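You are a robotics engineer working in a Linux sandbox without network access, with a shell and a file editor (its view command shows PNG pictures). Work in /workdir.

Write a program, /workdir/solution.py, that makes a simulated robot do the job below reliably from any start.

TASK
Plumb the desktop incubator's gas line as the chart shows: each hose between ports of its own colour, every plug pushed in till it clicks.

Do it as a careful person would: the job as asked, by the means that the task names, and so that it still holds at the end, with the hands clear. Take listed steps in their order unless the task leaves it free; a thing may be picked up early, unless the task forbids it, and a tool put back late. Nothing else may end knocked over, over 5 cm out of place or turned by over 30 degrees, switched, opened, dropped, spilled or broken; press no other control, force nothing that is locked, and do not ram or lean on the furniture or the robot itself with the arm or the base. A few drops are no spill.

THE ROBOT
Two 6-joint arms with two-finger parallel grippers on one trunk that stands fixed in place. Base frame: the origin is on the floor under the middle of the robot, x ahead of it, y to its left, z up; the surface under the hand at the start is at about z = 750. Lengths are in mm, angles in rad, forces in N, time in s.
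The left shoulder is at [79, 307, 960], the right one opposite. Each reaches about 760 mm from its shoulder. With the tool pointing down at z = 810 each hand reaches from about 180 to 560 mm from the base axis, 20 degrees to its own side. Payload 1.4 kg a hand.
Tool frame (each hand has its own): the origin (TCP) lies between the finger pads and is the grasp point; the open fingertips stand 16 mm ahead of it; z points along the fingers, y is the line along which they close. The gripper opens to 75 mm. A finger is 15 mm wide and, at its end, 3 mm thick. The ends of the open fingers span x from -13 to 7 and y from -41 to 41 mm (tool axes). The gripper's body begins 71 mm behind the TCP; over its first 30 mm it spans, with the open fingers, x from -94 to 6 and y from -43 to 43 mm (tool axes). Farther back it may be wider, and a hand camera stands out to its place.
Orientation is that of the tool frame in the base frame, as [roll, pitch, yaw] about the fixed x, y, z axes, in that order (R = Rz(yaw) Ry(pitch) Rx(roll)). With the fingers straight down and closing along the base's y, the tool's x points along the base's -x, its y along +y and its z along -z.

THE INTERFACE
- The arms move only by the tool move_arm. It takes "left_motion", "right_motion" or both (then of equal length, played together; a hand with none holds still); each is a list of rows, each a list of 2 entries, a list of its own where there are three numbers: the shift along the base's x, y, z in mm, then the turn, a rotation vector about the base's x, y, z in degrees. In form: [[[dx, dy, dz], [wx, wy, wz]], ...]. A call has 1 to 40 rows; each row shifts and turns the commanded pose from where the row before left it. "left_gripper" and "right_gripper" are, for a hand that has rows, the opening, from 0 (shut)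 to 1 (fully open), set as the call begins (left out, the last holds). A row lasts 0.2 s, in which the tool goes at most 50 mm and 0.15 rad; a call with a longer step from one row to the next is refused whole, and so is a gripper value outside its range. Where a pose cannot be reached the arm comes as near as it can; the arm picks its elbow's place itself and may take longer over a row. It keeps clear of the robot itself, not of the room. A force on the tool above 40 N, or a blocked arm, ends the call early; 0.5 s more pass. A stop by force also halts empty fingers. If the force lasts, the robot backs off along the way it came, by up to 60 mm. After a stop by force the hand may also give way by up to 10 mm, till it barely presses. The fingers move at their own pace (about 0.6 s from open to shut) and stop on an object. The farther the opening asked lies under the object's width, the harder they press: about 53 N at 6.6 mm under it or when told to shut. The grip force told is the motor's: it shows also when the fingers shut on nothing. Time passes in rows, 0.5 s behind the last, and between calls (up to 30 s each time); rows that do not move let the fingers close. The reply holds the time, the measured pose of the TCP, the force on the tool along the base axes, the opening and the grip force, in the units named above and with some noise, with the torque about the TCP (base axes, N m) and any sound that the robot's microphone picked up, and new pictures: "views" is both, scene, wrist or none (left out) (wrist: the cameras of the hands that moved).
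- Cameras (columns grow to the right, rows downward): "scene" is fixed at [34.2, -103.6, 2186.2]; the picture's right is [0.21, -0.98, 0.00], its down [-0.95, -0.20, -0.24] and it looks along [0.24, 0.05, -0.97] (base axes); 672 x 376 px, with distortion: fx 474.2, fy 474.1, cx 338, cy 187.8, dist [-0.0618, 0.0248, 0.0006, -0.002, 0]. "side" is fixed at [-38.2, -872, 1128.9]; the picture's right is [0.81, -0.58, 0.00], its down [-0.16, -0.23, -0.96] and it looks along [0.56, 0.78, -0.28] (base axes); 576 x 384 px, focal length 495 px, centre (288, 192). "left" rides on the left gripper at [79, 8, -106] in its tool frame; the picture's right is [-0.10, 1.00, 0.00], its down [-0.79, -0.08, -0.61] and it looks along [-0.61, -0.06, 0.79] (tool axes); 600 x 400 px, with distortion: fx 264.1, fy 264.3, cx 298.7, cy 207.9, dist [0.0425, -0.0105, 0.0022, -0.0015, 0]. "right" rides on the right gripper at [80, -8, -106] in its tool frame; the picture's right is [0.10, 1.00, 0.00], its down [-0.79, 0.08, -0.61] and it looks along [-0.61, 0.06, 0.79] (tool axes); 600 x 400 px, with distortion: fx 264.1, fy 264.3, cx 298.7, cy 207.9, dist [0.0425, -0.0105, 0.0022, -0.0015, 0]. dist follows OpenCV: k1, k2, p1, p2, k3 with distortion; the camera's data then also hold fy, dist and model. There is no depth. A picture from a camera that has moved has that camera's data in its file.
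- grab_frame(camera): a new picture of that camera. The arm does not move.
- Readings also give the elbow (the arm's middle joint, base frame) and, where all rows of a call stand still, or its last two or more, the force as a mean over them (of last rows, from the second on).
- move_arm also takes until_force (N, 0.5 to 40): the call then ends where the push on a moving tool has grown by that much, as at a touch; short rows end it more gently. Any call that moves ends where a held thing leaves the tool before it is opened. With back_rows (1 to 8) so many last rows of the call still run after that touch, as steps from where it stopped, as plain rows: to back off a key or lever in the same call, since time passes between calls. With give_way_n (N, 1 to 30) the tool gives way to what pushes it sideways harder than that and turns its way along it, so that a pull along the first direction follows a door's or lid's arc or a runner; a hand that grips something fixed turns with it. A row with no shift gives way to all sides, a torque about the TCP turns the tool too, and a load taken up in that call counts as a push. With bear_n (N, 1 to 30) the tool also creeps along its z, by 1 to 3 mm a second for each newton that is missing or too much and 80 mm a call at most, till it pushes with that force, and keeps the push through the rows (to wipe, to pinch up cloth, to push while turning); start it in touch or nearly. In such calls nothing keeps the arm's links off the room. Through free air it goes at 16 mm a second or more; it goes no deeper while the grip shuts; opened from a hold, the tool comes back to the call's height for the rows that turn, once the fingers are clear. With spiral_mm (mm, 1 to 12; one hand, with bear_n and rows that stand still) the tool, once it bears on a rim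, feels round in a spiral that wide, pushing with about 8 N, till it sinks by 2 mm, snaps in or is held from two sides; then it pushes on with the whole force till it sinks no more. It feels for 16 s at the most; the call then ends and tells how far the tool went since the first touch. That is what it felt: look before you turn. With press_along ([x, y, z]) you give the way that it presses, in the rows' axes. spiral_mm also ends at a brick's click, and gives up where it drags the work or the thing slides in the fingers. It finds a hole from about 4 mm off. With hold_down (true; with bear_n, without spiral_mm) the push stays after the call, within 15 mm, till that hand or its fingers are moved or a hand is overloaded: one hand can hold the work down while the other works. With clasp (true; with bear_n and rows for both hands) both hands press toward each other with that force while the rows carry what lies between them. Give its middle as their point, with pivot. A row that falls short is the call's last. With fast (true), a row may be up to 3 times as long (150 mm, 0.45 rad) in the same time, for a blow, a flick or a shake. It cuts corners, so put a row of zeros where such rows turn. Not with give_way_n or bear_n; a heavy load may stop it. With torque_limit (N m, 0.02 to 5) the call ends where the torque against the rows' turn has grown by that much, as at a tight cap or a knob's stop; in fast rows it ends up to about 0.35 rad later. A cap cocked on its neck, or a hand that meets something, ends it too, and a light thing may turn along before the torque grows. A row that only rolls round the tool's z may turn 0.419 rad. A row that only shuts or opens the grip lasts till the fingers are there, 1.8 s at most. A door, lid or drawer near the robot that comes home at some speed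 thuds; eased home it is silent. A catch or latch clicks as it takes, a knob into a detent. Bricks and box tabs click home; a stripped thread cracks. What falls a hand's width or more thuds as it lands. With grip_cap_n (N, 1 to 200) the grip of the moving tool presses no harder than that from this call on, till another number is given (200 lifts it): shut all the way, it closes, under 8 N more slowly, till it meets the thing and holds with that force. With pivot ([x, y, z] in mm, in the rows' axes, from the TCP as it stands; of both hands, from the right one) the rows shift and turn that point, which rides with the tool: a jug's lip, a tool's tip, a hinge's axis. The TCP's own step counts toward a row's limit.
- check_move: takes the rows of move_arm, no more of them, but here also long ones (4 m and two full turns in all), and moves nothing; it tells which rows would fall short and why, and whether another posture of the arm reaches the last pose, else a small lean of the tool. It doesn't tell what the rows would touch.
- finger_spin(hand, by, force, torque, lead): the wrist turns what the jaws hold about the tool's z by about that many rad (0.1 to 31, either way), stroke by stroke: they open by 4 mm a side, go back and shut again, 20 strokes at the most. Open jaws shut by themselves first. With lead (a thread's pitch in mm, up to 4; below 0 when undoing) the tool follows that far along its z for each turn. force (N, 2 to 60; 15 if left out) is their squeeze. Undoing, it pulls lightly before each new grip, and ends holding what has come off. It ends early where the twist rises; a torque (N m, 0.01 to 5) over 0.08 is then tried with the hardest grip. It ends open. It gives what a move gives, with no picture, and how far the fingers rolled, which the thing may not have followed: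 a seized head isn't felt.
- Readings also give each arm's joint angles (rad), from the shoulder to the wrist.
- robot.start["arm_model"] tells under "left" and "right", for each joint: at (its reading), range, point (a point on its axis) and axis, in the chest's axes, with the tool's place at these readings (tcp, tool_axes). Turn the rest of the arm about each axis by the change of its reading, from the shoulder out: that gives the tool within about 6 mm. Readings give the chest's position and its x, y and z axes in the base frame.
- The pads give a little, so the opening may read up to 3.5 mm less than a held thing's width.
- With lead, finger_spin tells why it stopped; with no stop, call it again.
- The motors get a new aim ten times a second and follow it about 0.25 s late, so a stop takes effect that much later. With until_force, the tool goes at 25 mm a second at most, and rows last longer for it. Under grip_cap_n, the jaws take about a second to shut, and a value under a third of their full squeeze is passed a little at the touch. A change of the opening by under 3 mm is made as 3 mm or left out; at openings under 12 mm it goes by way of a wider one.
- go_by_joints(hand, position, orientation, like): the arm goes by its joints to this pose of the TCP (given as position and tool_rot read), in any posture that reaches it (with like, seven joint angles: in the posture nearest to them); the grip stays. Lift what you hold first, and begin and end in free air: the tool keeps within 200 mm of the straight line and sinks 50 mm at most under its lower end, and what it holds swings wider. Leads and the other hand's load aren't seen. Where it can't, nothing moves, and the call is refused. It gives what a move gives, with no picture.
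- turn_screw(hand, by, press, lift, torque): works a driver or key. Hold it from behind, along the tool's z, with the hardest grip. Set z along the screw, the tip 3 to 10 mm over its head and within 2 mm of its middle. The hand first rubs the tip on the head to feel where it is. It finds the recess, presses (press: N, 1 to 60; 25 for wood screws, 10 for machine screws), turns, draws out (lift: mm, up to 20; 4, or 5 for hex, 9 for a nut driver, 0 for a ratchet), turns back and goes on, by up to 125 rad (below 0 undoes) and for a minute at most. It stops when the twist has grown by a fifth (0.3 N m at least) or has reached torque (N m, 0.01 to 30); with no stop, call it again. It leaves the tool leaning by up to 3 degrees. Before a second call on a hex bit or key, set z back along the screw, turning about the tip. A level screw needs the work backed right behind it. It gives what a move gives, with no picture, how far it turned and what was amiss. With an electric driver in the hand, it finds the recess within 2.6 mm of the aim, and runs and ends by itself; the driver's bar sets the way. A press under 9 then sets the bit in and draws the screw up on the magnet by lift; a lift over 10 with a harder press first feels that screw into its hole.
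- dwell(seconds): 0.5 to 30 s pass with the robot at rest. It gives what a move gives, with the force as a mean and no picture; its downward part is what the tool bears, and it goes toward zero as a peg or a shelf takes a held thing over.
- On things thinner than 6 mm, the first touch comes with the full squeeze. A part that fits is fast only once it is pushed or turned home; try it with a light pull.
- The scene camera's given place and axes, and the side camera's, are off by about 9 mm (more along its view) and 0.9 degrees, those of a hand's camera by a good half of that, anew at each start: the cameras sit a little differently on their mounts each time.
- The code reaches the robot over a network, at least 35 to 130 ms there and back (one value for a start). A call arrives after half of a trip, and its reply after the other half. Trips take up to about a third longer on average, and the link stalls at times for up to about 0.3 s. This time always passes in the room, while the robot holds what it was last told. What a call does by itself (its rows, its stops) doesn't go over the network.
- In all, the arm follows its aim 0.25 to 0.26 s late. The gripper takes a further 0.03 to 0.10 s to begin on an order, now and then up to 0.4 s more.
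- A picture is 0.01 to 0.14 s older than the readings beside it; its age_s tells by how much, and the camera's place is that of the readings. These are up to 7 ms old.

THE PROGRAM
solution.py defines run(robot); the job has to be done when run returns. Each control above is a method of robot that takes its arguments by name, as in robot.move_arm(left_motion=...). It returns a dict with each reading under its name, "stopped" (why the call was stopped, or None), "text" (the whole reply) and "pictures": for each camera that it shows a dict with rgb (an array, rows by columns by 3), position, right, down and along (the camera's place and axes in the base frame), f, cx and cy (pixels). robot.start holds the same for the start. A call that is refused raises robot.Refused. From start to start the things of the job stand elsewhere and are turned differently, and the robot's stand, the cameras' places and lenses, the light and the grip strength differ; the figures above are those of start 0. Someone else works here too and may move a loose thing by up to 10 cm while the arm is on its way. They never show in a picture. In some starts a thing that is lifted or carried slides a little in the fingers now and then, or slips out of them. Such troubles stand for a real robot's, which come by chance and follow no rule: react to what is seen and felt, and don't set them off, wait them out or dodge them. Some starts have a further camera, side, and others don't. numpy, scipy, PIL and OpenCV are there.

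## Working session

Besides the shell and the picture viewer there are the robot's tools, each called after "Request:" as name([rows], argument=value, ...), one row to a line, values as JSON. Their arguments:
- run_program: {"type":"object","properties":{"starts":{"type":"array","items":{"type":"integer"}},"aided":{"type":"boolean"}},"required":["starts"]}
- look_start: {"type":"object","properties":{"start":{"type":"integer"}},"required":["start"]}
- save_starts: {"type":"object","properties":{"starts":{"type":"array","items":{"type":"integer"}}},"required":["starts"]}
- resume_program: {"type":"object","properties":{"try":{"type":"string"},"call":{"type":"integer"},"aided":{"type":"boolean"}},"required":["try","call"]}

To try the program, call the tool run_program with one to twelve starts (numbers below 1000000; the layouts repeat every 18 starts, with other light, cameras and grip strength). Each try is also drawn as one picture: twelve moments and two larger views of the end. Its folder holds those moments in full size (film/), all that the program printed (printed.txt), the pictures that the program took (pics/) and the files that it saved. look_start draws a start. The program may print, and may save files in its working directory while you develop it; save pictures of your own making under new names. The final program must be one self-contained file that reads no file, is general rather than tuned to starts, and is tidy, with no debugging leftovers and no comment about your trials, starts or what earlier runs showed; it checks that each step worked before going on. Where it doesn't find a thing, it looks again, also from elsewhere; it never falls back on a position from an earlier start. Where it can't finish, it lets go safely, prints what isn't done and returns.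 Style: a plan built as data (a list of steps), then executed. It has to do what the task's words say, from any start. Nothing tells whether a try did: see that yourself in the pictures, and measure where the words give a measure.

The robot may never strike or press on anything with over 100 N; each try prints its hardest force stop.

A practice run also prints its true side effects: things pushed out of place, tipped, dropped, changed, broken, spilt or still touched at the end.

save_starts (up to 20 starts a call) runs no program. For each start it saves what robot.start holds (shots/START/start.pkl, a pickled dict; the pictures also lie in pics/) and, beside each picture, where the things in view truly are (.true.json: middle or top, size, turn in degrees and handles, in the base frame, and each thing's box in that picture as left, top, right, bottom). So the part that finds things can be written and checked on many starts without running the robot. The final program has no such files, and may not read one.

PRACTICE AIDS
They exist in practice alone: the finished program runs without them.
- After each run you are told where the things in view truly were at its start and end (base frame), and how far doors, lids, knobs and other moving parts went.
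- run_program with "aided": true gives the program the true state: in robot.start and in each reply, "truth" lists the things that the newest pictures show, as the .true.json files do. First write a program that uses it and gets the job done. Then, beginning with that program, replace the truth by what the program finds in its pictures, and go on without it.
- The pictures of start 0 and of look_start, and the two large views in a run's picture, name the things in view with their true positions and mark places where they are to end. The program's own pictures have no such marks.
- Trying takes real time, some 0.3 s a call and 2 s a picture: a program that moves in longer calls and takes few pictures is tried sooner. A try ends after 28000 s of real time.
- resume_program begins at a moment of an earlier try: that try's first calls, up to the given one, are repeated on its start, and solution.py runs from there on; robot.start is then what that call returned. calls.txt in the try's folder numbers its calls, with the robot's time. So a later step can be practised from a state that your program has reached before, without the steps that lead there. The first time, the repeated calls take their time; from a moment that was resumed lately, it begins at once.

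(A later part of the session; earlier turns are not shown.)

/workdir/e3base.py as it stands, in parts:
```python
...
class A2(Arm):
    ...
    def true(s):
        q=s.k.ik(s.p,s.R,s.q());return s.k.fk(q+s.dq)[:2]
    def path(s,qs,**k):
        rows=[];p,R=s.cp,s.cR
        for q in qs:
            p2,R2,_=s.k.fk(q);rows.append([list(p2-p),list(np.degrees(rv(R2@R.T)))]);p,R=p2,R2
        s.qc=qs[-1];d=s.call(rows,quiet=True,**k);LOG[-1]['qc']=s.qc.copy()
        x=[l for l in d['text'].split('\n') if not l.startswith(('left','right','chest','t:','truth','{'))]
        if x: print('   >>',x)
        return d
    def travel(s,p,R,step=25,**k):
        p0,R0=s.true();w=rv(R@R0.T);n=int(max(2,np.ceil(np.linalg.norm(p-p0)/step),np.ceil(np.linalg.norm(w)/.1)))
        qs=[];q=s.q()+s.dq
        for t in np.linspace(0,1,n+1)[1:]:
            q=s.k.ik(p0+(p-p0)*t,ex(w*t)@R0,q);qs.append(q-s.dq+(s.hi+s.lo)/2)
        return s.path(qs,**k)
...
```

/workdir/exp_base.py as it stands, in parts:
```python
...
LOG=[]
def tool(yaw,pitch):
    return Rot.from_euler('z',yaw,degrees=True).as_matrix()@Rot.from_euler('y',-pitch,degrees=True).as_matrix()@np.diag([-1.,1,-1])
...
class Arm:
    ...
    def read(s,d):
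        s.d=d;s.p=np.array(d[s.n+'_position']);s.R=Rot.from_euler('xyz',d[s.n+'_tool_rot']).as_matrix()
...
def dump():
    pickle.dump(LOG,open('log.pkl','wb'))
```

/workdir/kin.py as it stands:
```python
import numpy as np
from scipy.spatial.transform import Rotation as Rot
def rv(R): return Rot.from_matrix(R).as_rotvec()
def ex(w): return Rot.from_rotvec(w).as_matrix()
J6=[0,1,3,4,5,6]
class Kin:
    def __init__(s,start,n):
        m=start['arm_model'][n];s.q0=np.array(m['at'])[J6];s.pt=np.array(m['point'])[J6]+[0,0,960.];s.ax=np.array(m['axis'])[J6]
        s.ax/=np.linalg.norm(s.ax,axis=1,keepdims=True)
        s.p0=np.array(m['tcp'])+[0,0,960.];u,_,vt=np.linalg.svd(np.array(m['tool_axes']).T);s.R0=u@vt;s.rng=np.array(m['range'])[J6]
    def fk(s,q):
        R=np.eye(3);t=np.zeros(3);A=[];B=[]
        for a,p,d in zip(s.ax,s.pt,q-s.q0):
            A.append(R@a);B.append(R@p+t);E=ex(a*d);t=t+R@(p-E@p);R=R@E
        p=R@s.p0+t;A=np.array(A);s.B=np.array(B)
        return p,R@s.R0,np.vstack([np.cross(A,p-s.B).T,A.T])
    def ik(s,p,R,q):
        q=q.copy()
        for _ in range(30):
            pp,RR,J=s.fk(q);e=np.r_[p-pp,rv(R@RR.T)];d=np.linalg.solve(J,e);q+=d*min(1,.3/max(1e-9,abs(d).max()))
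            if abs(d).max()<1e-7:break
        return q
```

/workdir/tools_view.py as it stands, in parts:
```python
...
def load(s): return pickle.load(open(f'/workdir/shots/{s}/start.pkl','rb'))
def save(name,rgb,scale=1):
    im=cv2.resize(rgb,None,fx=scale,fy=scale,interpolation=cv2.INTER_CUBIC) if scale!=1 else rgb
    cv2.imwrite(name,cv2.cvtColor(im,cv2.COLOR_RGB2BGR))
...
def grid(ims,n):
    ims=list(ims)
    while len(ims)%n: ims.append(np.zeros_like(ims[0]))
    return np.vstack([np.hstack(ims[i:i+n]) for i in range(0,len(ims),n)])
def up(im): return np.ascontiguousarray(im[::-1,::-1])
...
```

Request:
resume_program(try="008_start0", call=19)

```text
start 0: the program ran to its end; ended at 101 s after 22 calls; force stops 2, the hardest at 40 N; side effects: gashose blue1 a is still touched; picture: runs/010_start0/film.png
truly, at the start (base frame, mm): black gas hose middle [296.0, 367.0, 753.0]; black hose plug middle [410.0, 384.0, 758.0], turned -97.0 degrees; black hose plug middle [404.0, 325.0, 758.0], turned -97.0 degrees; black gas hose middle [252.0, 131.0, 753.0]; black hose plug middle [361.0, 94.0, 758.0], turned -124.0 degrees; black hose plug middle [328.0, 44.0, 758.0], turned -124.0 degrees; yellow gas hose middle [349.0, 232.0, 753.0]; yellow hose plug middle [465.0, 207.0, 758.0], turned -117.0 degrees; yellow hose plug middle [438.0, 153.0, 758.0], turned -117.0 degrees; blue gas hose middle [349.0, -29.0, 753.0]; blue hose plug middle [467.0, -14.0, 758.0], turned -97.0 degrees; blue hose plug middle [460.0, -74.0, 758.0], turned -97.0 degrees; green gas hose middle [255.0, -294.0, 753.0]; green hose plug middle [360.0, -246.0, 758.0], turned -80.0 degrees; green hose plug middle [370.0, -305.0, 758.0], turned -80.0 degrees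; blue gas hose middle [330.0, -429.0, 753.0]
truly, at the end (base frame, mm): black gas hose middle [296.0, 367.0, 753.0]; black hose plug middle [410.0, 384.0, 758.0], turned -97.0 degrees; black hose plug middle [404.0, 325.0, 758.0], turned -97.0 degrees; black gas hose middle [252.0, 131.0, 753.0]; black hose plug middle [361.0, 94.0, 758.0], turned -124.0 degrees; black hose plug middle [328.0, 44.0, 758.0], turned -124.0 degrees; yellow gas hose middle [349.0, 232.0, 753.0]; yellow hose plug middle [465.0, 207.0, 758.0], turned -117.0 degrees; yellow hose plug middle [438.0, 153.0, 758.0], turned -117.0 degrees; blue gas hose middle [359.0, 30.0, 766.0]; blue hose plug middle [485.0, 67.0, 792.0], turned -88.0 degrees; blue hose plug middle [448.0, -63.0, 758.0], turned -116.0 degrees; green gas hose middle [255.0, -294.0, 753.0]; green hose plug middle [360.0, -246.0, 758.0], turned -80.0 degrees; green hose plug middle [370.0, -305.0, 758.0], turned -80.0 degrees; blue gas hose middle [330.0, -429.0, 753.0]
4.2] rot [ 0.5 -0.4 -0.7] lag [ 147.5   43.1   86.9  581.8 -377.9    7.6] F [-2.9, -3.6, -0.5] [0.03, -0.01, 0.07] 15.0 stopped in row 8 (right hand): the force on the tool passed its limit at 40 N (the readings are from after the stop); the commanded pose is now the measured one
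   >> ['stops so far: 6, the hardest at 40 N', 'stopped in row 7 (right hand): the arm was blocked; the commanded pose is now the measured one']
again n=1 dt=2.5 t 85.5 c [-22.7  -4.4   5.4] tip [ 1.3 -4.7  5.6] rot [ 0.8 -0.5 -0.9] lag [ 146.5   40.    88.2  580.  -378.3   10.6] F [-3.4, -1.9, -1.2] [-0.01, -0.06, -0.01] 15.0 stopped in row 7 (right hand): the arm was blocked; the commanded pose is now the measured one
   >> ['stops so far: 6, the hardest at 40 N']
   >> ['stops so far: 7, the hardest at 40 N', 'stopped in row 10 (right hand): the arm was blocked; the commanded pose is now the measured one']
giveway n=15 dt=2.5 t 89.8 c [-23.3  -3.6   4. ] tip [ 0.7 -4.   4.3] rot [ 1.1 -0.6 -0.8] lag [ 147.3   37.8   99.   567.2 -380.9   11.6] F [-4.5, -3.0, -1.0] [0.04, 0.0, 0.04] 15.0 stopped in row 10 (right hand): the arm was blocked; the commanded pose is now the measured one
   >> ['stops so far: 7, the hardest at 40 N']
   >> ['stops so far: 8, the hardest at 40 N', 'stopped in row 11 (right hand): the arm was blocked; the commanded pose is now the measured one']
fast n=15 dt=2.7 t 94.3 c [-23.2  -3.2   4. ] tip [ 0.8 -3.6  4.2] rot [ 1.2 -0.4 -0.9] lag [ 146.5   39.5   94.7  570.6 -384.3   14. ] F [-3.8, -2.5, -0.1] [0.01, 0.05, 0.05] 14.8 stopped in row 11 (right hand): the arm was blocked; the commanded pose is now the measured one
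   >> ['stops so far: 8, the hardest at 40 N']
   >> ['heard: snap', 'stops so far: 9, the hardest at 40 N', 'stopped in row 8 (right hand): the force on the tool passed its limit at 40 N (the readings are from after the stop); the commanded pose is now the measured one']
bear n=15 dt=2.1 t 98.3 c [-14.   -0.9   3.4] tip [10.  -1.   2.9] rot [-1.2  1.2 -0.2] lag [ 139.1  129.5  -87.2  704.8 -383.7   -9.4] F [-5.7, -4.2, -0.5] [0.03, -0.12, 0.01] 14.8 stopped in row 8 (right hand): the force on the tool passed its limit at 40 N (the readings are from after the stop); the commanded pose is now the measured one
   >> ['stops so far: 9, the hardest at 40 N']
bear2 n=10 dt=2.4 t 100.7 c [-13.6  -1.2   3.9] tip [10.1 -1.   0. ] rot [-5.1  9.3  0.8] lag [ -17.8  325.7 -681.9  497.7  -57.1  -19.7] F [-12.8, -1.4, 5.0] [-0.07, -0.4, -0.37] 15.0 None
```

```bash
cd /workdir && cut -c1-330 runs/010_start0/printed.txt
```

```text
pulse1 n=12 dt=3.0 t 54.3 c [-19.   -6.1  -6.9] tip [ 5.  -6.6 -6.2] rot [ 0.4 -1.7 -1.2] lag [  83.    37.    71.9  291.6 -202.4    6.4] F [-21.5, -2.5, 1.3] [0.04, 0.03, -0.05] 15.0 None
pulse2 n=13 dt=3.2 t 60.0 c [-19.3  -6.3  -6.6] tip [ 4.7 -6.8 -6. ] rot [ 0.5 -1.5 -1.2] lag [  81.8   35.9   71.3  294.9 -206.7    6.9] F [-19.6, -0.3, 0.5] [0.02, 0.09, 0.0] 15.0 None
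   >> ['stops so far: 1', 'stopped in row 11 (right hand): the arm was blocked; the commanded pose is now the measured one']
pulse3 n=14 dt=2.7 t 65.2 c [-23.   -7.5  -4.4] tip [ 1.  -7.9 -3.8] rot [ 0.5 -1.4 -1. ] lag [  84.7   17.6   96.8  288.5 -207.4    7.2] F [-2.0, -1.8, -0.6] [0.01, -0.04, 0.0] 15.0 stopped in row 11 (right hand): the arm was blocked; the commanded pose is now the measured one
   >> ['stops so far: 1']
   >> ['stops so far: 2', 'stopped in row 10 (right hand): the arm was blocked; the commanded pose is now the measured one']
pulse4 n=15 dt=2.6 t 69.6 c [-23.6  -5.5   4.2] tip [ 0.4 -5.9  4.4] rot [ 0.4 -0.6 -0.9] lag [  84.9   18.    54.2  343.2 -216.9   10.4] F [-3.9, -3.3, -0.4] [0.01, 0.02, 0.02] 15.0 stopped in row 10 (right hand): the arm was blocked; the commanded pose is now the measured one
   >> ['stops so far: 2']
   >> ['stops so far: 3', 'stopped in row 10 (right hand): the arm was blocked; the commanded pose is now the measured one']
pulse6 n=17 dt=2.5 t 74.0 c [-21.7  -5.3   4.4] tip [ 2.3 -5.7  4.8] rot [ 0.5 -0.9 -1. ] lag [  83.7   19.6   52.6  337.3 -213.9    8.9] F [-3.2, 0.0, -0.1] [0.0, -0.04, 0.05] 15.0 stopped in row 10 (right hand): the arm was blocked; the commanded pose is now the measured one
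   >> ['stops so far: 3']
   >> ['stops so far: 4', 'stopped in row 10 (right hand): the arm was blocked; the commanded pose is now the measured one']
pulse10 n=21 dt=2.6 t 78.5 c [-23.4  -4.7   4.2] tip [ 0.6 -5.   4.4] rot [ 0.7 -0.5 -0.9] lag [  84.3   17.8   54.9  339.6 -221.4   10.6] F [-2.9, -1.6, -1.1] [-0.01, 0.0, 0.04] 15.0 stopped in row 10 (right hand): the arm was blocked; the commanded pose is now the measured one
   >> ['stops so far: 4']
   >> ['stops so far: 5, the hardest at 40 N', 'stopped in row 8 (right hand): the force on the tool passed its limit at 40 N (the readings are from after the stop); the commanded pose is now the measured one']
end34 n=8 dt=2.5 t 83.0 c [-23.4  -4.5   4. ] tip [ 0.6 -4.8  4.2] rot [ 0.5 -0.4 -0.7] lag [ 147.5   43.1   86.9  581.8 -377.9    7.6] F [-2.9, -3.6, -0.5] [0.03, -0.01, 0.07] 15.0 stopped in row 8 (right hand): the force on the tool passed its limit at 40 N (the readings are from after the stop); the commanded pose is now the 
   >> ['stops so far: 6, the hardest at 40 N', 'stopped in row 7 (right hand): the arm was blocked; the commanded pose is now the measured one']
again n=1 dt=2.5 t 85.5 c [-22.7  -4.4   5.4] tip [ 1.3 -4.7  5.6] rot [ 0.8 -0.5 -0.9] lag [ 146.5   40.    88.2  580.  -378.3   10.6] F [-3.4, -1.9, -1.2] [-0.01, -0.06, -0.01] 15.0 stopped in row 7 (right hand): the arm was blocked; the commanded pose is now the measured one
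   >> ['stops so far: 6, the hardest at 40 N']
   >> ['stops so far: 7, the hardest at 40 N', 'stopped in row 10 (right hand): the arm was blocked; the commanded pose is now the measured one']
giveway n=15 dt=2.5 t 89.8 c [-23.3  -3.6   4. ] tip [ 0.7 -4.   4.3] rot [ 1.1 -0.6 -0.8] lag [ 147.3   37.8   99.   567.2 -380.9   11.6] F [-4.5, -3.0, -1.0] [0.04, 0.0, 0.04] 15.0 stopped in row 10 (right hand): the arm was blocked; the commanded pose is now the measured one
   >> ['stops so far: 7, the hardest at 40 N']
   >> ['stops so far: 8, the hardest at 40 N', 'stopped in row 11 (right hand): the arm was blocked; the commanded pose is now the measured one']
fast n=15 dt=2.7 t 94.3 c [-23.2  -3.2   4. ] tip [ 0.8 -3.6  4.2] rot [ 1.2 -0.4 -0.9] lag [ 146.5   39.5   94.7  570.6 -384.3   14. ] F [-3.8, -2.5, -0.1] [0.01, 0.05, 0.05] 14.8 stopped in row 11 (right hand): the arm was blocked; the commanded pose is now the measured one
   >> ['stops so far: 8, the hardest at 40 N']
   >> ['heard: snap', 'stops so far: 9, the hardest at 40 N', 'stopped in row 8 (right hand): the force on the tool passed its limit at 40 N (the readings are from after the stop); the commanded pose is now the measured one']
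bear n=15 dt=2.1 t 98.3 c [-14.   -0.9   3.4] tip [10.  -1.   2.9] rot [-1.2  1.2 -0.2] lag [ 139.1  129.5  -87.2  704.8 -383.7   -9.4] F [-5.7, -4.2, -0.5] [0.03, -0.12, 0.01] 14.8 stopped in row 8 (right hand): the force on the tool passed its limit at 40 N (the readings are from after the stop); the commanded pose is now the 
   >> ['stops so far: 9, the hardest at 40 N']
bear2 n=10 dt=2.4 t 100.7 c [-13.6  -1.2   3.9] tip [10.1 -1.   0. ] rot [-5.1  9.3  0.8] lag [ -17.8  325.7 -681.9  497.7  -57.1  -19.7] F [-12.8, -1.4, 5.0] [-0.07, -0.4, -0.37] 15.0 None
```

```bash
cd /workdir && python - <<'E'
from tools_view import *
import json,glob
ims=[]
for s in (0,5,10,16):
    d=load(s);ims+=[up(d['pictures']['left']['rgb']),up(d['pictures']['right']['rgb'])]
save('tmp/a.png',grid(ims,2))
for s in range(18):
    T={}
    for f in glob.glob(f'shots/{s}/pics/*.true.json'):
        j=json.load(open(f));j=j if isinstance(j,list) else j.get('things',j)
        for t in j:
            if 'plug' in t['name']: T[tuple(t['centre'])]=(t['name'][:3],*[int(v) for v in t['centre']],int(t['yaw']+90))
    print(s,len(T),' '.join('%s(%d,%d,%d;%d)'%t for t in sorted(T.values(),key=lambda t:-t[2])))
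E
```

```text
0 10 bla(410,384,758;-7) bla(404,325,758;-7) yel(465,207,758;-27) yel(438,153,758;-27) bla(361,94,758;-34) bla(328,44,758;-34) blu(467,-14,758;-7) blu(460,-74,758;-7) gre(360,-246,758;10) gre(370,-305,758;10)
1 10 bla(470,375,758;-25) bla(445,320,758;-25) yel(444,262,758;5) yel(449,202,758;5) bla(375,157,758;29) bla(406,120,759;38) blu(432,39,758;-20) blu(404,-39,758;-30) gre(446,-80,758;-26) gre(420,-134,758;-26)
2 10 bla(481,485,758;-2) bla(478,426,758;-2) yel(405,332,758;0) yel(405,272,758;0) bla(458,229,758;-10) bla(448,169,758;-10) blu(461,74,758;0) blu(461,14,758;0) gre(455,-39,758;19) gre(474,-95,758;19)
3 10 bla(421,457,758;-33) bla(388,407,758;-33) yel(412,311,758;17) yel(429,254,758;16) bla(497,225,758;-26) bla(471,171,758;-26) blu(445,109,758;15) blu(460,51,758;15) gre(355,-140,758;17) gre(373,-198,759;16)
4 10 bla(415,493,758;22) bla(438,437,758;22) yel(460,291,758;-15) bla(372,240,758;-32) yel(445,233,758;-15) bla(340,190,758;-32) blu(492,110,758;1) blu(493,50,758;1) gre(491,14,758;6) gre(498,-46,758;6)
5 10 bla(397,409,758;-18) bla(379,351,758;-18) yel(459,292,758;-21) yel(438,236,758;-21) bla(440,173,758;30) bla(470,121,758;30) blu(416,37,758;44) blu(466,5,758;47) gre(493,-78,759;-4) gre(483,-109,758;10)
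6 10 bla(388,477,758;0) bla(388,417,758;0) yel(489,341,758;-14) yel(474,283,758;-14) bla(444,211,758;16) bla(461,154,758;16) blu(487,99,758;11) blu(498,40,758;11) gre(479,-48,758;10) gre(490,-107,758;10)
7 10 bla(480,517,758;-14) bla(465,459,758;-14) yel(432,363,758;-25) yel(407,308,758;-25) bla(466,261,758;2) bla(468,201,758;2) blu(374,123,758;35) blu(406,77,758;40) gre(482,3,758;-27) gre(457,-53,758;-26)
8 10 bla(490,399,758;-5) bla(485,339,758;-5) yel(395,190,758;25) yel(420,136,758;25) bla(376,67,758;25) bla(402,5,759;22) blu(428,-33,758;-11) blu(415,-91,758;-10) gre(401,-168,758;11) gre(412,-227,758;11)
9 10 bla(396,468,758;-3) bla(393,408,758;-3) yel(447,334,758;16) yel(463,277,758;16) bla(399,165,758;7) blu(500,114,758;-9) bla(407,108,758;6) blu(486,56,758;-8) gre(485,-34,758;-12) gre(473,-92,758;-12)
10 10 bla(437,437,758;9) bla(446,377,758;8) yel(469,297,758;19) yel(482,239,758;19) bla(428,131,758;205) bla(435,101,760;168) blu(490,-1,758;3) blu(493,-60,758;2) gre(398,-128,758;-18) gre(400,-154,759;-8)
11 10 bla(442,387,758;21) bla(463,331,758;21) yel(383,224,758;24) yel(410,173,758;23) bla(366,61,758;176) bla(350,35,760;141) blu(378,-6,758;-9) blu(369,-66,758;-9) gre(394,-131,758;-9) gre(385,-190,758;-9)
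12 10 bla(376,434,758;28) bla(404,381,758;28) yel(455,294,758;9) yel(465,235,758;9) bla(422,178,758;-10) bla(411,119,758;-10) blu(421,70,758;36) blu(456,24,759;34) gre(503,-42,758;-17) gre(485,-99,758;-16)
13 10 bla(457,426,758;13) bla(471,367,758;13) yel(396,194,758;6) bla(470,173,758;7) yel(402,139,758;5) bla(478,113,758;7) blu(485,2,758;-13) blu(472,-56,758;-13) gre(448,-101,758;17) gre(465,-158,758;17)
14 10 bla(497,459,758;12) bla(509,401,758;12) yel(410,293,758;4) yel(413,233,758;4) bla(477,187,758;8) bla(486,128,758;8) blu(492,58,758;5) blu(496,-2,758;4) gre(407,-58,758;-11) gre(395,-117,758;-11)
15 10 bla(372,359,758;34) bla(398,321,758;41) yel(397,185,759;-33) yel(379,172,758;-14) bla(493,79,758;-19) bla(474,23,758;-19) blu(401,-10,758;14) blu(416,-68,758;14) gre(427,-236,758;-19) gre(387,-305,759;-27)
16 10 bla(360,449,758;0) bla(360,389,758;-1) yel(385,324,758;-20) yel(364,268,758;-20) bla(370,186,758;-15) bla(354,128,758;-17) blu(444,117,758;-18) blu(427,67,758;-18) gre(401,-42,758;16) gre(399,-83,758;26)
17 10 bla(409,441,758;-12) bla(397,383,758;-12) yel(416,255,758;-18) yel(397,198,758;-18) bla(339,143,758;30) bla(368,92,759;29) blu(395,33,758;-14) blu(369,-22,758;-11) gre(364,-111,758;-31) gre(334,-163,758;-31)
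```

View /workdir/tmp/a.png

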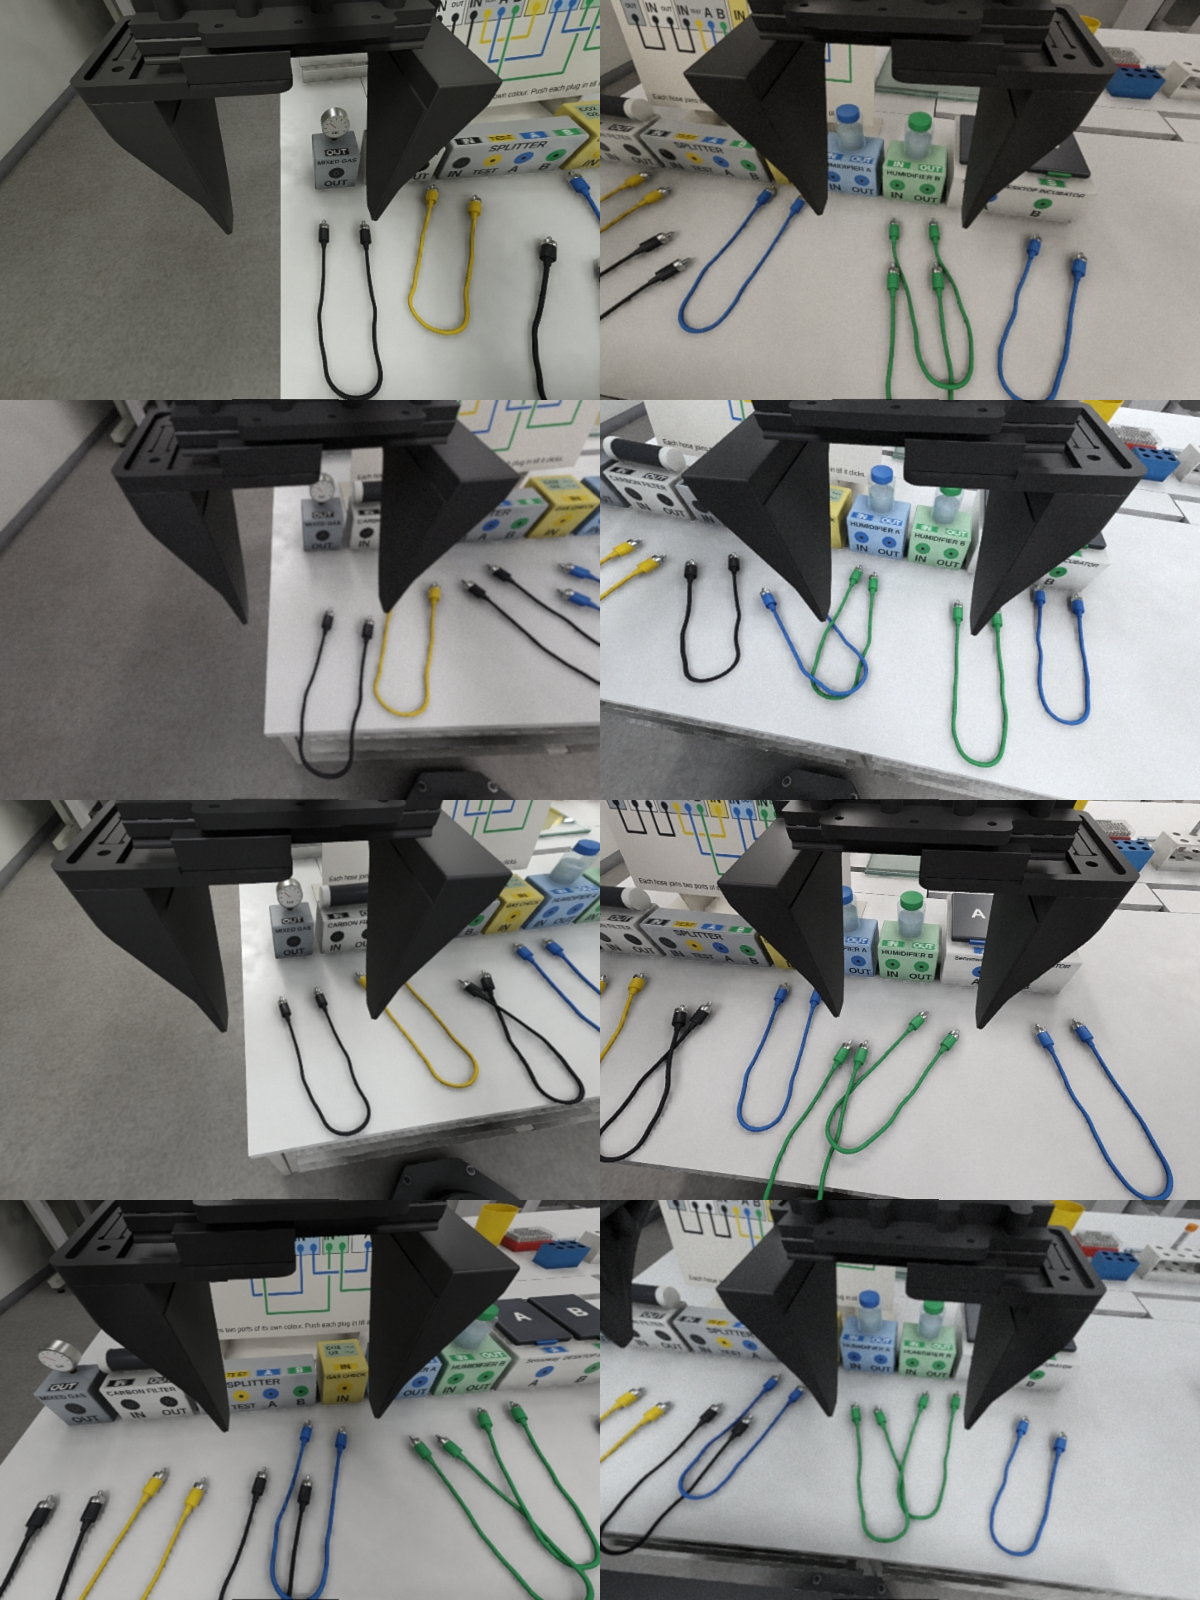

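```bash
cd /workdir && cat > reach.py <<'E'
from tools_view import *; from kin import *
exec(open('exp_base.py').read())
d=load(0);k=Kin(d,'left');q0=np.array([0,.5,2,0,1.57,0])
def ok(p,Q):
    try:q=k.ik(np.array(p,float),Q,q0+[np.arctan2(p[1]-300,p[0]-60),0,0,0,0,0])
    except Exception: return -9,None
    pp,R,J=k.fk(q)
    if np.linalg.norm(pp-p)>.1: return -9,q
    return np.minimum(q-k.rng[:,0],k.rng[:,1]-q).min(),q
print('ports: elbow angle')
for x in (470,500,530):
    print(x,[(y,round(ok([x,y,798],tool(0,32))[1][2],2) if ok([x,y,798],tool(0,32))[0]>0 else None) for y in range(-200,600,50)])
for x in (300,380,460):
  for y in (-100,0,100,200,300,400,500):
    print(x,y,[h for h in range(-180,180,15) if ok([x,y,765],tool(h,32))[0]>.05][::1])
for s in range(18):
    d=load(s);print(s,d['left_position'],d['right_position'],d['chest position'],d['chest axes'][0],d['left_finger_gap'],np.round(d['left_tool_rot'],2),list(d['pictures']))
E
python reach.py | sed 's/np.float64//g'
```

```text
ports: elbow angle
470 [(-200, None), (-150, None), (-100, (0.83)), (-50, (1.21)), (0, (1.47)), (50, (1.67)), (100, (1.83)), (150, (1.95)), (200, (2.04)), (250, (2.09)), (300, (2.11)), (350, (2.09)), (400, (2.04)), (450, (1.95)), (500, (1.83)), (550, (1.67))]
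500 [(-200, None), (-150, None), (-100, (0.45)), (-50, (1.02)), (0, (1.31)), (50, (1.52)), (100, (1.68)), (150, (1.81)), (200, (1.89)), (250, (1.95)), (300, (1.96)), (350, (1.95)), (400, (1.89)), (450, (1.81)), (500, (1.68)), (550, (1.52))]
530 [(-200, None), (-150, None), (-100, None), (-50, (0.76)), (0, (1.12)), (50, (1.35)), (100, (1.52)), (150, (1.65)), (200, (1.74)), (250, (1.79)), (300, (1.81)), (350, (1.79)), (400, (1.74)), (450, (1.65)), (500, (1.52)), (550, (1.35))]
300 -100 [-120, -105, -90, -75, -60, -45, -30, -15, 0, 15, 30, 45]
300 0 [-120, -105, -90, -75, -60, -45, -30, -15, 0, 15, 30, 45]
300 100 [-135, -120, -105, -90, -75, -60, -45, -30, -15, 0, 15, 30, 45, 60]
300 200 [-120, -105, -90, -75, -60, -45, -30, -15, 0, 15, 30, 45, 60, 75]
300 300 [-90, -75, -60, -45, -30, -15, 0, 15, 30, 45, 60, 75, 90]
300 400 [-75, -60, -45, -30, -15, 0, 15, 30, 45, 60, 75, 90, 105, 120]
300 500 [-60, -45, -30, -15, 0, 15, 30, 45, 60, 75, 90, 105, 120, 135]
380 -100 [-120, -105, -90, -75, -60, -45, -30, -15, 0, 15, 30, 45]
380 0 [-135, -120, -105, -90, -75, -60, -45, -30, -15, 0, 15, 30, 45, 60]
380 100 [-135, -120, -105, -90, -75, -60, -45, -30, -15, 0, 15, 30, 45, 60]
380 200 [-120, -105, -90, -75, -60, -45, -30, -15, 0, 15, 30, 45, 60, 75]
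380 300 [-90, -75, -60, -45, -30, -15, 0, 15, 30, 45, 60, 75, 90]
380 400 [-75, -60, -45, -30, -15, 0, 15, 30, 45, 60, 75, 90, 105, 120]
380 500 [-60, -45, -30, -15, 0, 15, 30, 45, 60, 75, 90, 105, 120, 135]
460 -100 [-105, -90, -75, -60, -45, -30, -15, 0, 15]
460 0 [-135, -120, -105, -90, -75, -60, -45, -30, -15, 0, 15, 30, 45, 60]
460 100 [-120, -105, -90, -75, -60, -45, -30, -15, 0, 15, 30, 45, 60, 75]
460 200 [-105, -90, -75, -60, -45, -30, -15, 0, 15, 30, 45, 60, 75, 90]
460 300 [-90, -75, -60, -45, -30, -15, 0, 15, 30, 45, 60, 75, 90]
460 400 [-90, -75, -60, -45, -30, -15, 0, 15, 30, 45, 60, 75, 90, 105]
460 500 [-75, -60, -45, -30, -15, 0, 15, 30, 45, 60, 75, 90, 105, 120]
0 [296.0, 406.0, 1000.5] [301.8, -254.0, 1000.5] [-0.1, -0.0, 960.0] [1.0, 0.0, 0.0] 75.0 [-3.14 -0.02 -3.12] ['scene', 'right', 'left', 'side']
1 [259.0, 94.7, 1001.1] [285.3, -171.4, 1000.7] [-0.1, 0.0, 960.0] [1.0, 0.0, 0.0] 75.1 [3.13 0.01 3.13] ['scene', 'right', 'left', 'side']
2 [266.9, 454.7, 998.9] [290.0, -161.3, 1000.2] [0.1, 0.0, 959.8] [1.0, 0.0, 0.0] 75.0 [ 3.14 -0.01 -3.13] ['scene', 'right', 'left', 'side']
3 [262.0, 464.0, 999.8] [262.9, -458.9, 997.8] [-0.0, 0.2, 960.0] [1.0, 0.0, 0.0] 75.0 [ 3.14  0.   -3.13] ['scene', 'right', 'left', 'side']
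4 [291.0, 164.8, 1001.1] [268.5, -450.2, 997.6] [-0.1, -0.1, 960.0] [1.0, 0.0, 0.0] 75.1 [3.14 0.   3.13] ['scene', 'right', 'left', 'side']
5 [278.2, 435.1, 998.6] [290.9, -163.6, 1000.6] [-0.1, -0.0, 959.9] [1.0, 0.0, 0.0] 75.0 [ 3.14 -0.02 -3.13] ['scene', 'right', 'left', 'side']
6 [264.9, 460.3, 1001.0] [261.1, -461.8, 998.5] [0.2, 0.2, 960.0] [1.0, 0.0, 0.0] 75.0 [ 3.14  0.   -3.13] ['scene', 'right', 'left', 'side']
7 [254.5, 470.3, 999.0] [269.1, -451.1, 1019.6] [0.0, 0.0, 960.1] [1.0, 0.0, 0.0] 75.0 [ 3.14 -0.   -3.13] ['scene', 'right', 'left', 'side']
8 [294.5, 412.6, 998.0] [319.7, -231.7, 1001.1] [-0.1, 0.1, 959.9] [1.0, 0.0, 0.0] 75.0 [ 3.14 -0.02 -3.13] ['scene', 'right', 'left', 'side']
9 [271.9, 451.1, 999.0] [292.7, -160.7, 1000.0] [0.2, -0.0, 959.9] [1.0, 0.0, 0.0] 75.0 [-3.14  0.   -3.13] ['scene', 'right', 'left', 'side']
10 [281.8, 437.4, 998.9] [327.7, -219.4, 1000.3] [-0.1, 0.1, 960.0] [1.0, 0.0, 0.0] 74.9 [ 3.14 -0.   -3.13] ['scene', 'right', 'left', 'side']
11 [269.6, 21.7, 1003.1] [328.5, -219.2, 1001.2] [-0.2, -0.1, 959.9] [1.0, 0.0, 0.0] 75.1 [-3.13 -0.    3.13] ['scene', 'right', 'left', 'side']
12 [306.6, 136.6, 999.8] [288.7, -164.6, 1000.2] [-0.0, -0.1, 960.0] [1.0, 0.0, 0.0] 75.0 [3.13 0.01 3.13] ['scene', 'right', 'left', 'side']
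13 [283.1, 428.0, 996.9] [293.8, -155.0, 1001.0] [0.0, 0.1, 960.0] [1.0, 0.0, 0.0] 75.0 [-3.14 -0.02 -3.13] ['scene', 'right', 'left', 'side']
14 [265.1, 459.4, 999.3] [256.8, -463.1, 996.0] [0.1, -0.2, 960.0] [1.0, 0.0, 0.0] 75.2 [ 3.13 -0.   -3.13] ['scene', 'right', 'left', 'side']
15 [293.9, 408.0, 998.9] [290.2, -269.0, 1001.0] [-0.0, -0.1, 959.9] [1.0, 0.0, 0.0] 74.9 [ 3.14 -0.02 -3.13] ['scene', 'right', 'left', 'side']
16 [301.6, 141.9, 999.9] [244.8, -113.9, 1025.3] [0.1, 0.0, 959.9] [1.0, 0.0, 0.0] 75.0 [ 3.13 -0.01  3.13] ['scene', 'right', 'left', 'side']
17 [287.3, 429.8, 1000.2] [240.7, -124.5, 1031.2] [0.2, 0.2, 959.8] [1.0, 0.0, 0.0] 75.0 [ 3.13 -0.   -3.13] ['scene', 'right', 'left', 'side']
```

```bash
cd /workdir && cat > e10.py <<'E'
def run(robot):
    LOG.append(dict(tag='start',d=robot.start))
    L,R=A2(robot,'left'),A2(robot,'right');L.dq*=0;R.dq*=0
    def go(a,s,x,y,z,yaw,pitch,**k):
        a.travel(np.array([x,s*y,z],float),tool(s*yaw,pitch),step=35,**k)
    try:
        go(L,1,300,430,1000,0,0);go(R,-1,300,430,1000,0,0)
        for a,s in ((L,1),(R,-1)):
            for P in [(340,420,1000,0,-10),(340,250,1000,0,-10),(340,70,1000,0,-5),(420,130,900,25,35),(430,130,920,0,35),(430,350,920,-25,35)]:
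                go(a,s,*P);a.path([a.qc],tag='view',views='wrist')
            for P in [(440,280,850,0,32),(440,60,850,-20,32)]:
                go(a,s,*P,grip=.42);a.path([a.qc],tag='view',views='wrist')
            go(a,s,400,200,930,0,20);go(a,s,300,430,1000,0,0,grip=1)
    finally:
        dump()
E
cat exp_base.py kin.py e3base.py e10.py > solution.py
```

```text
(no output)
```

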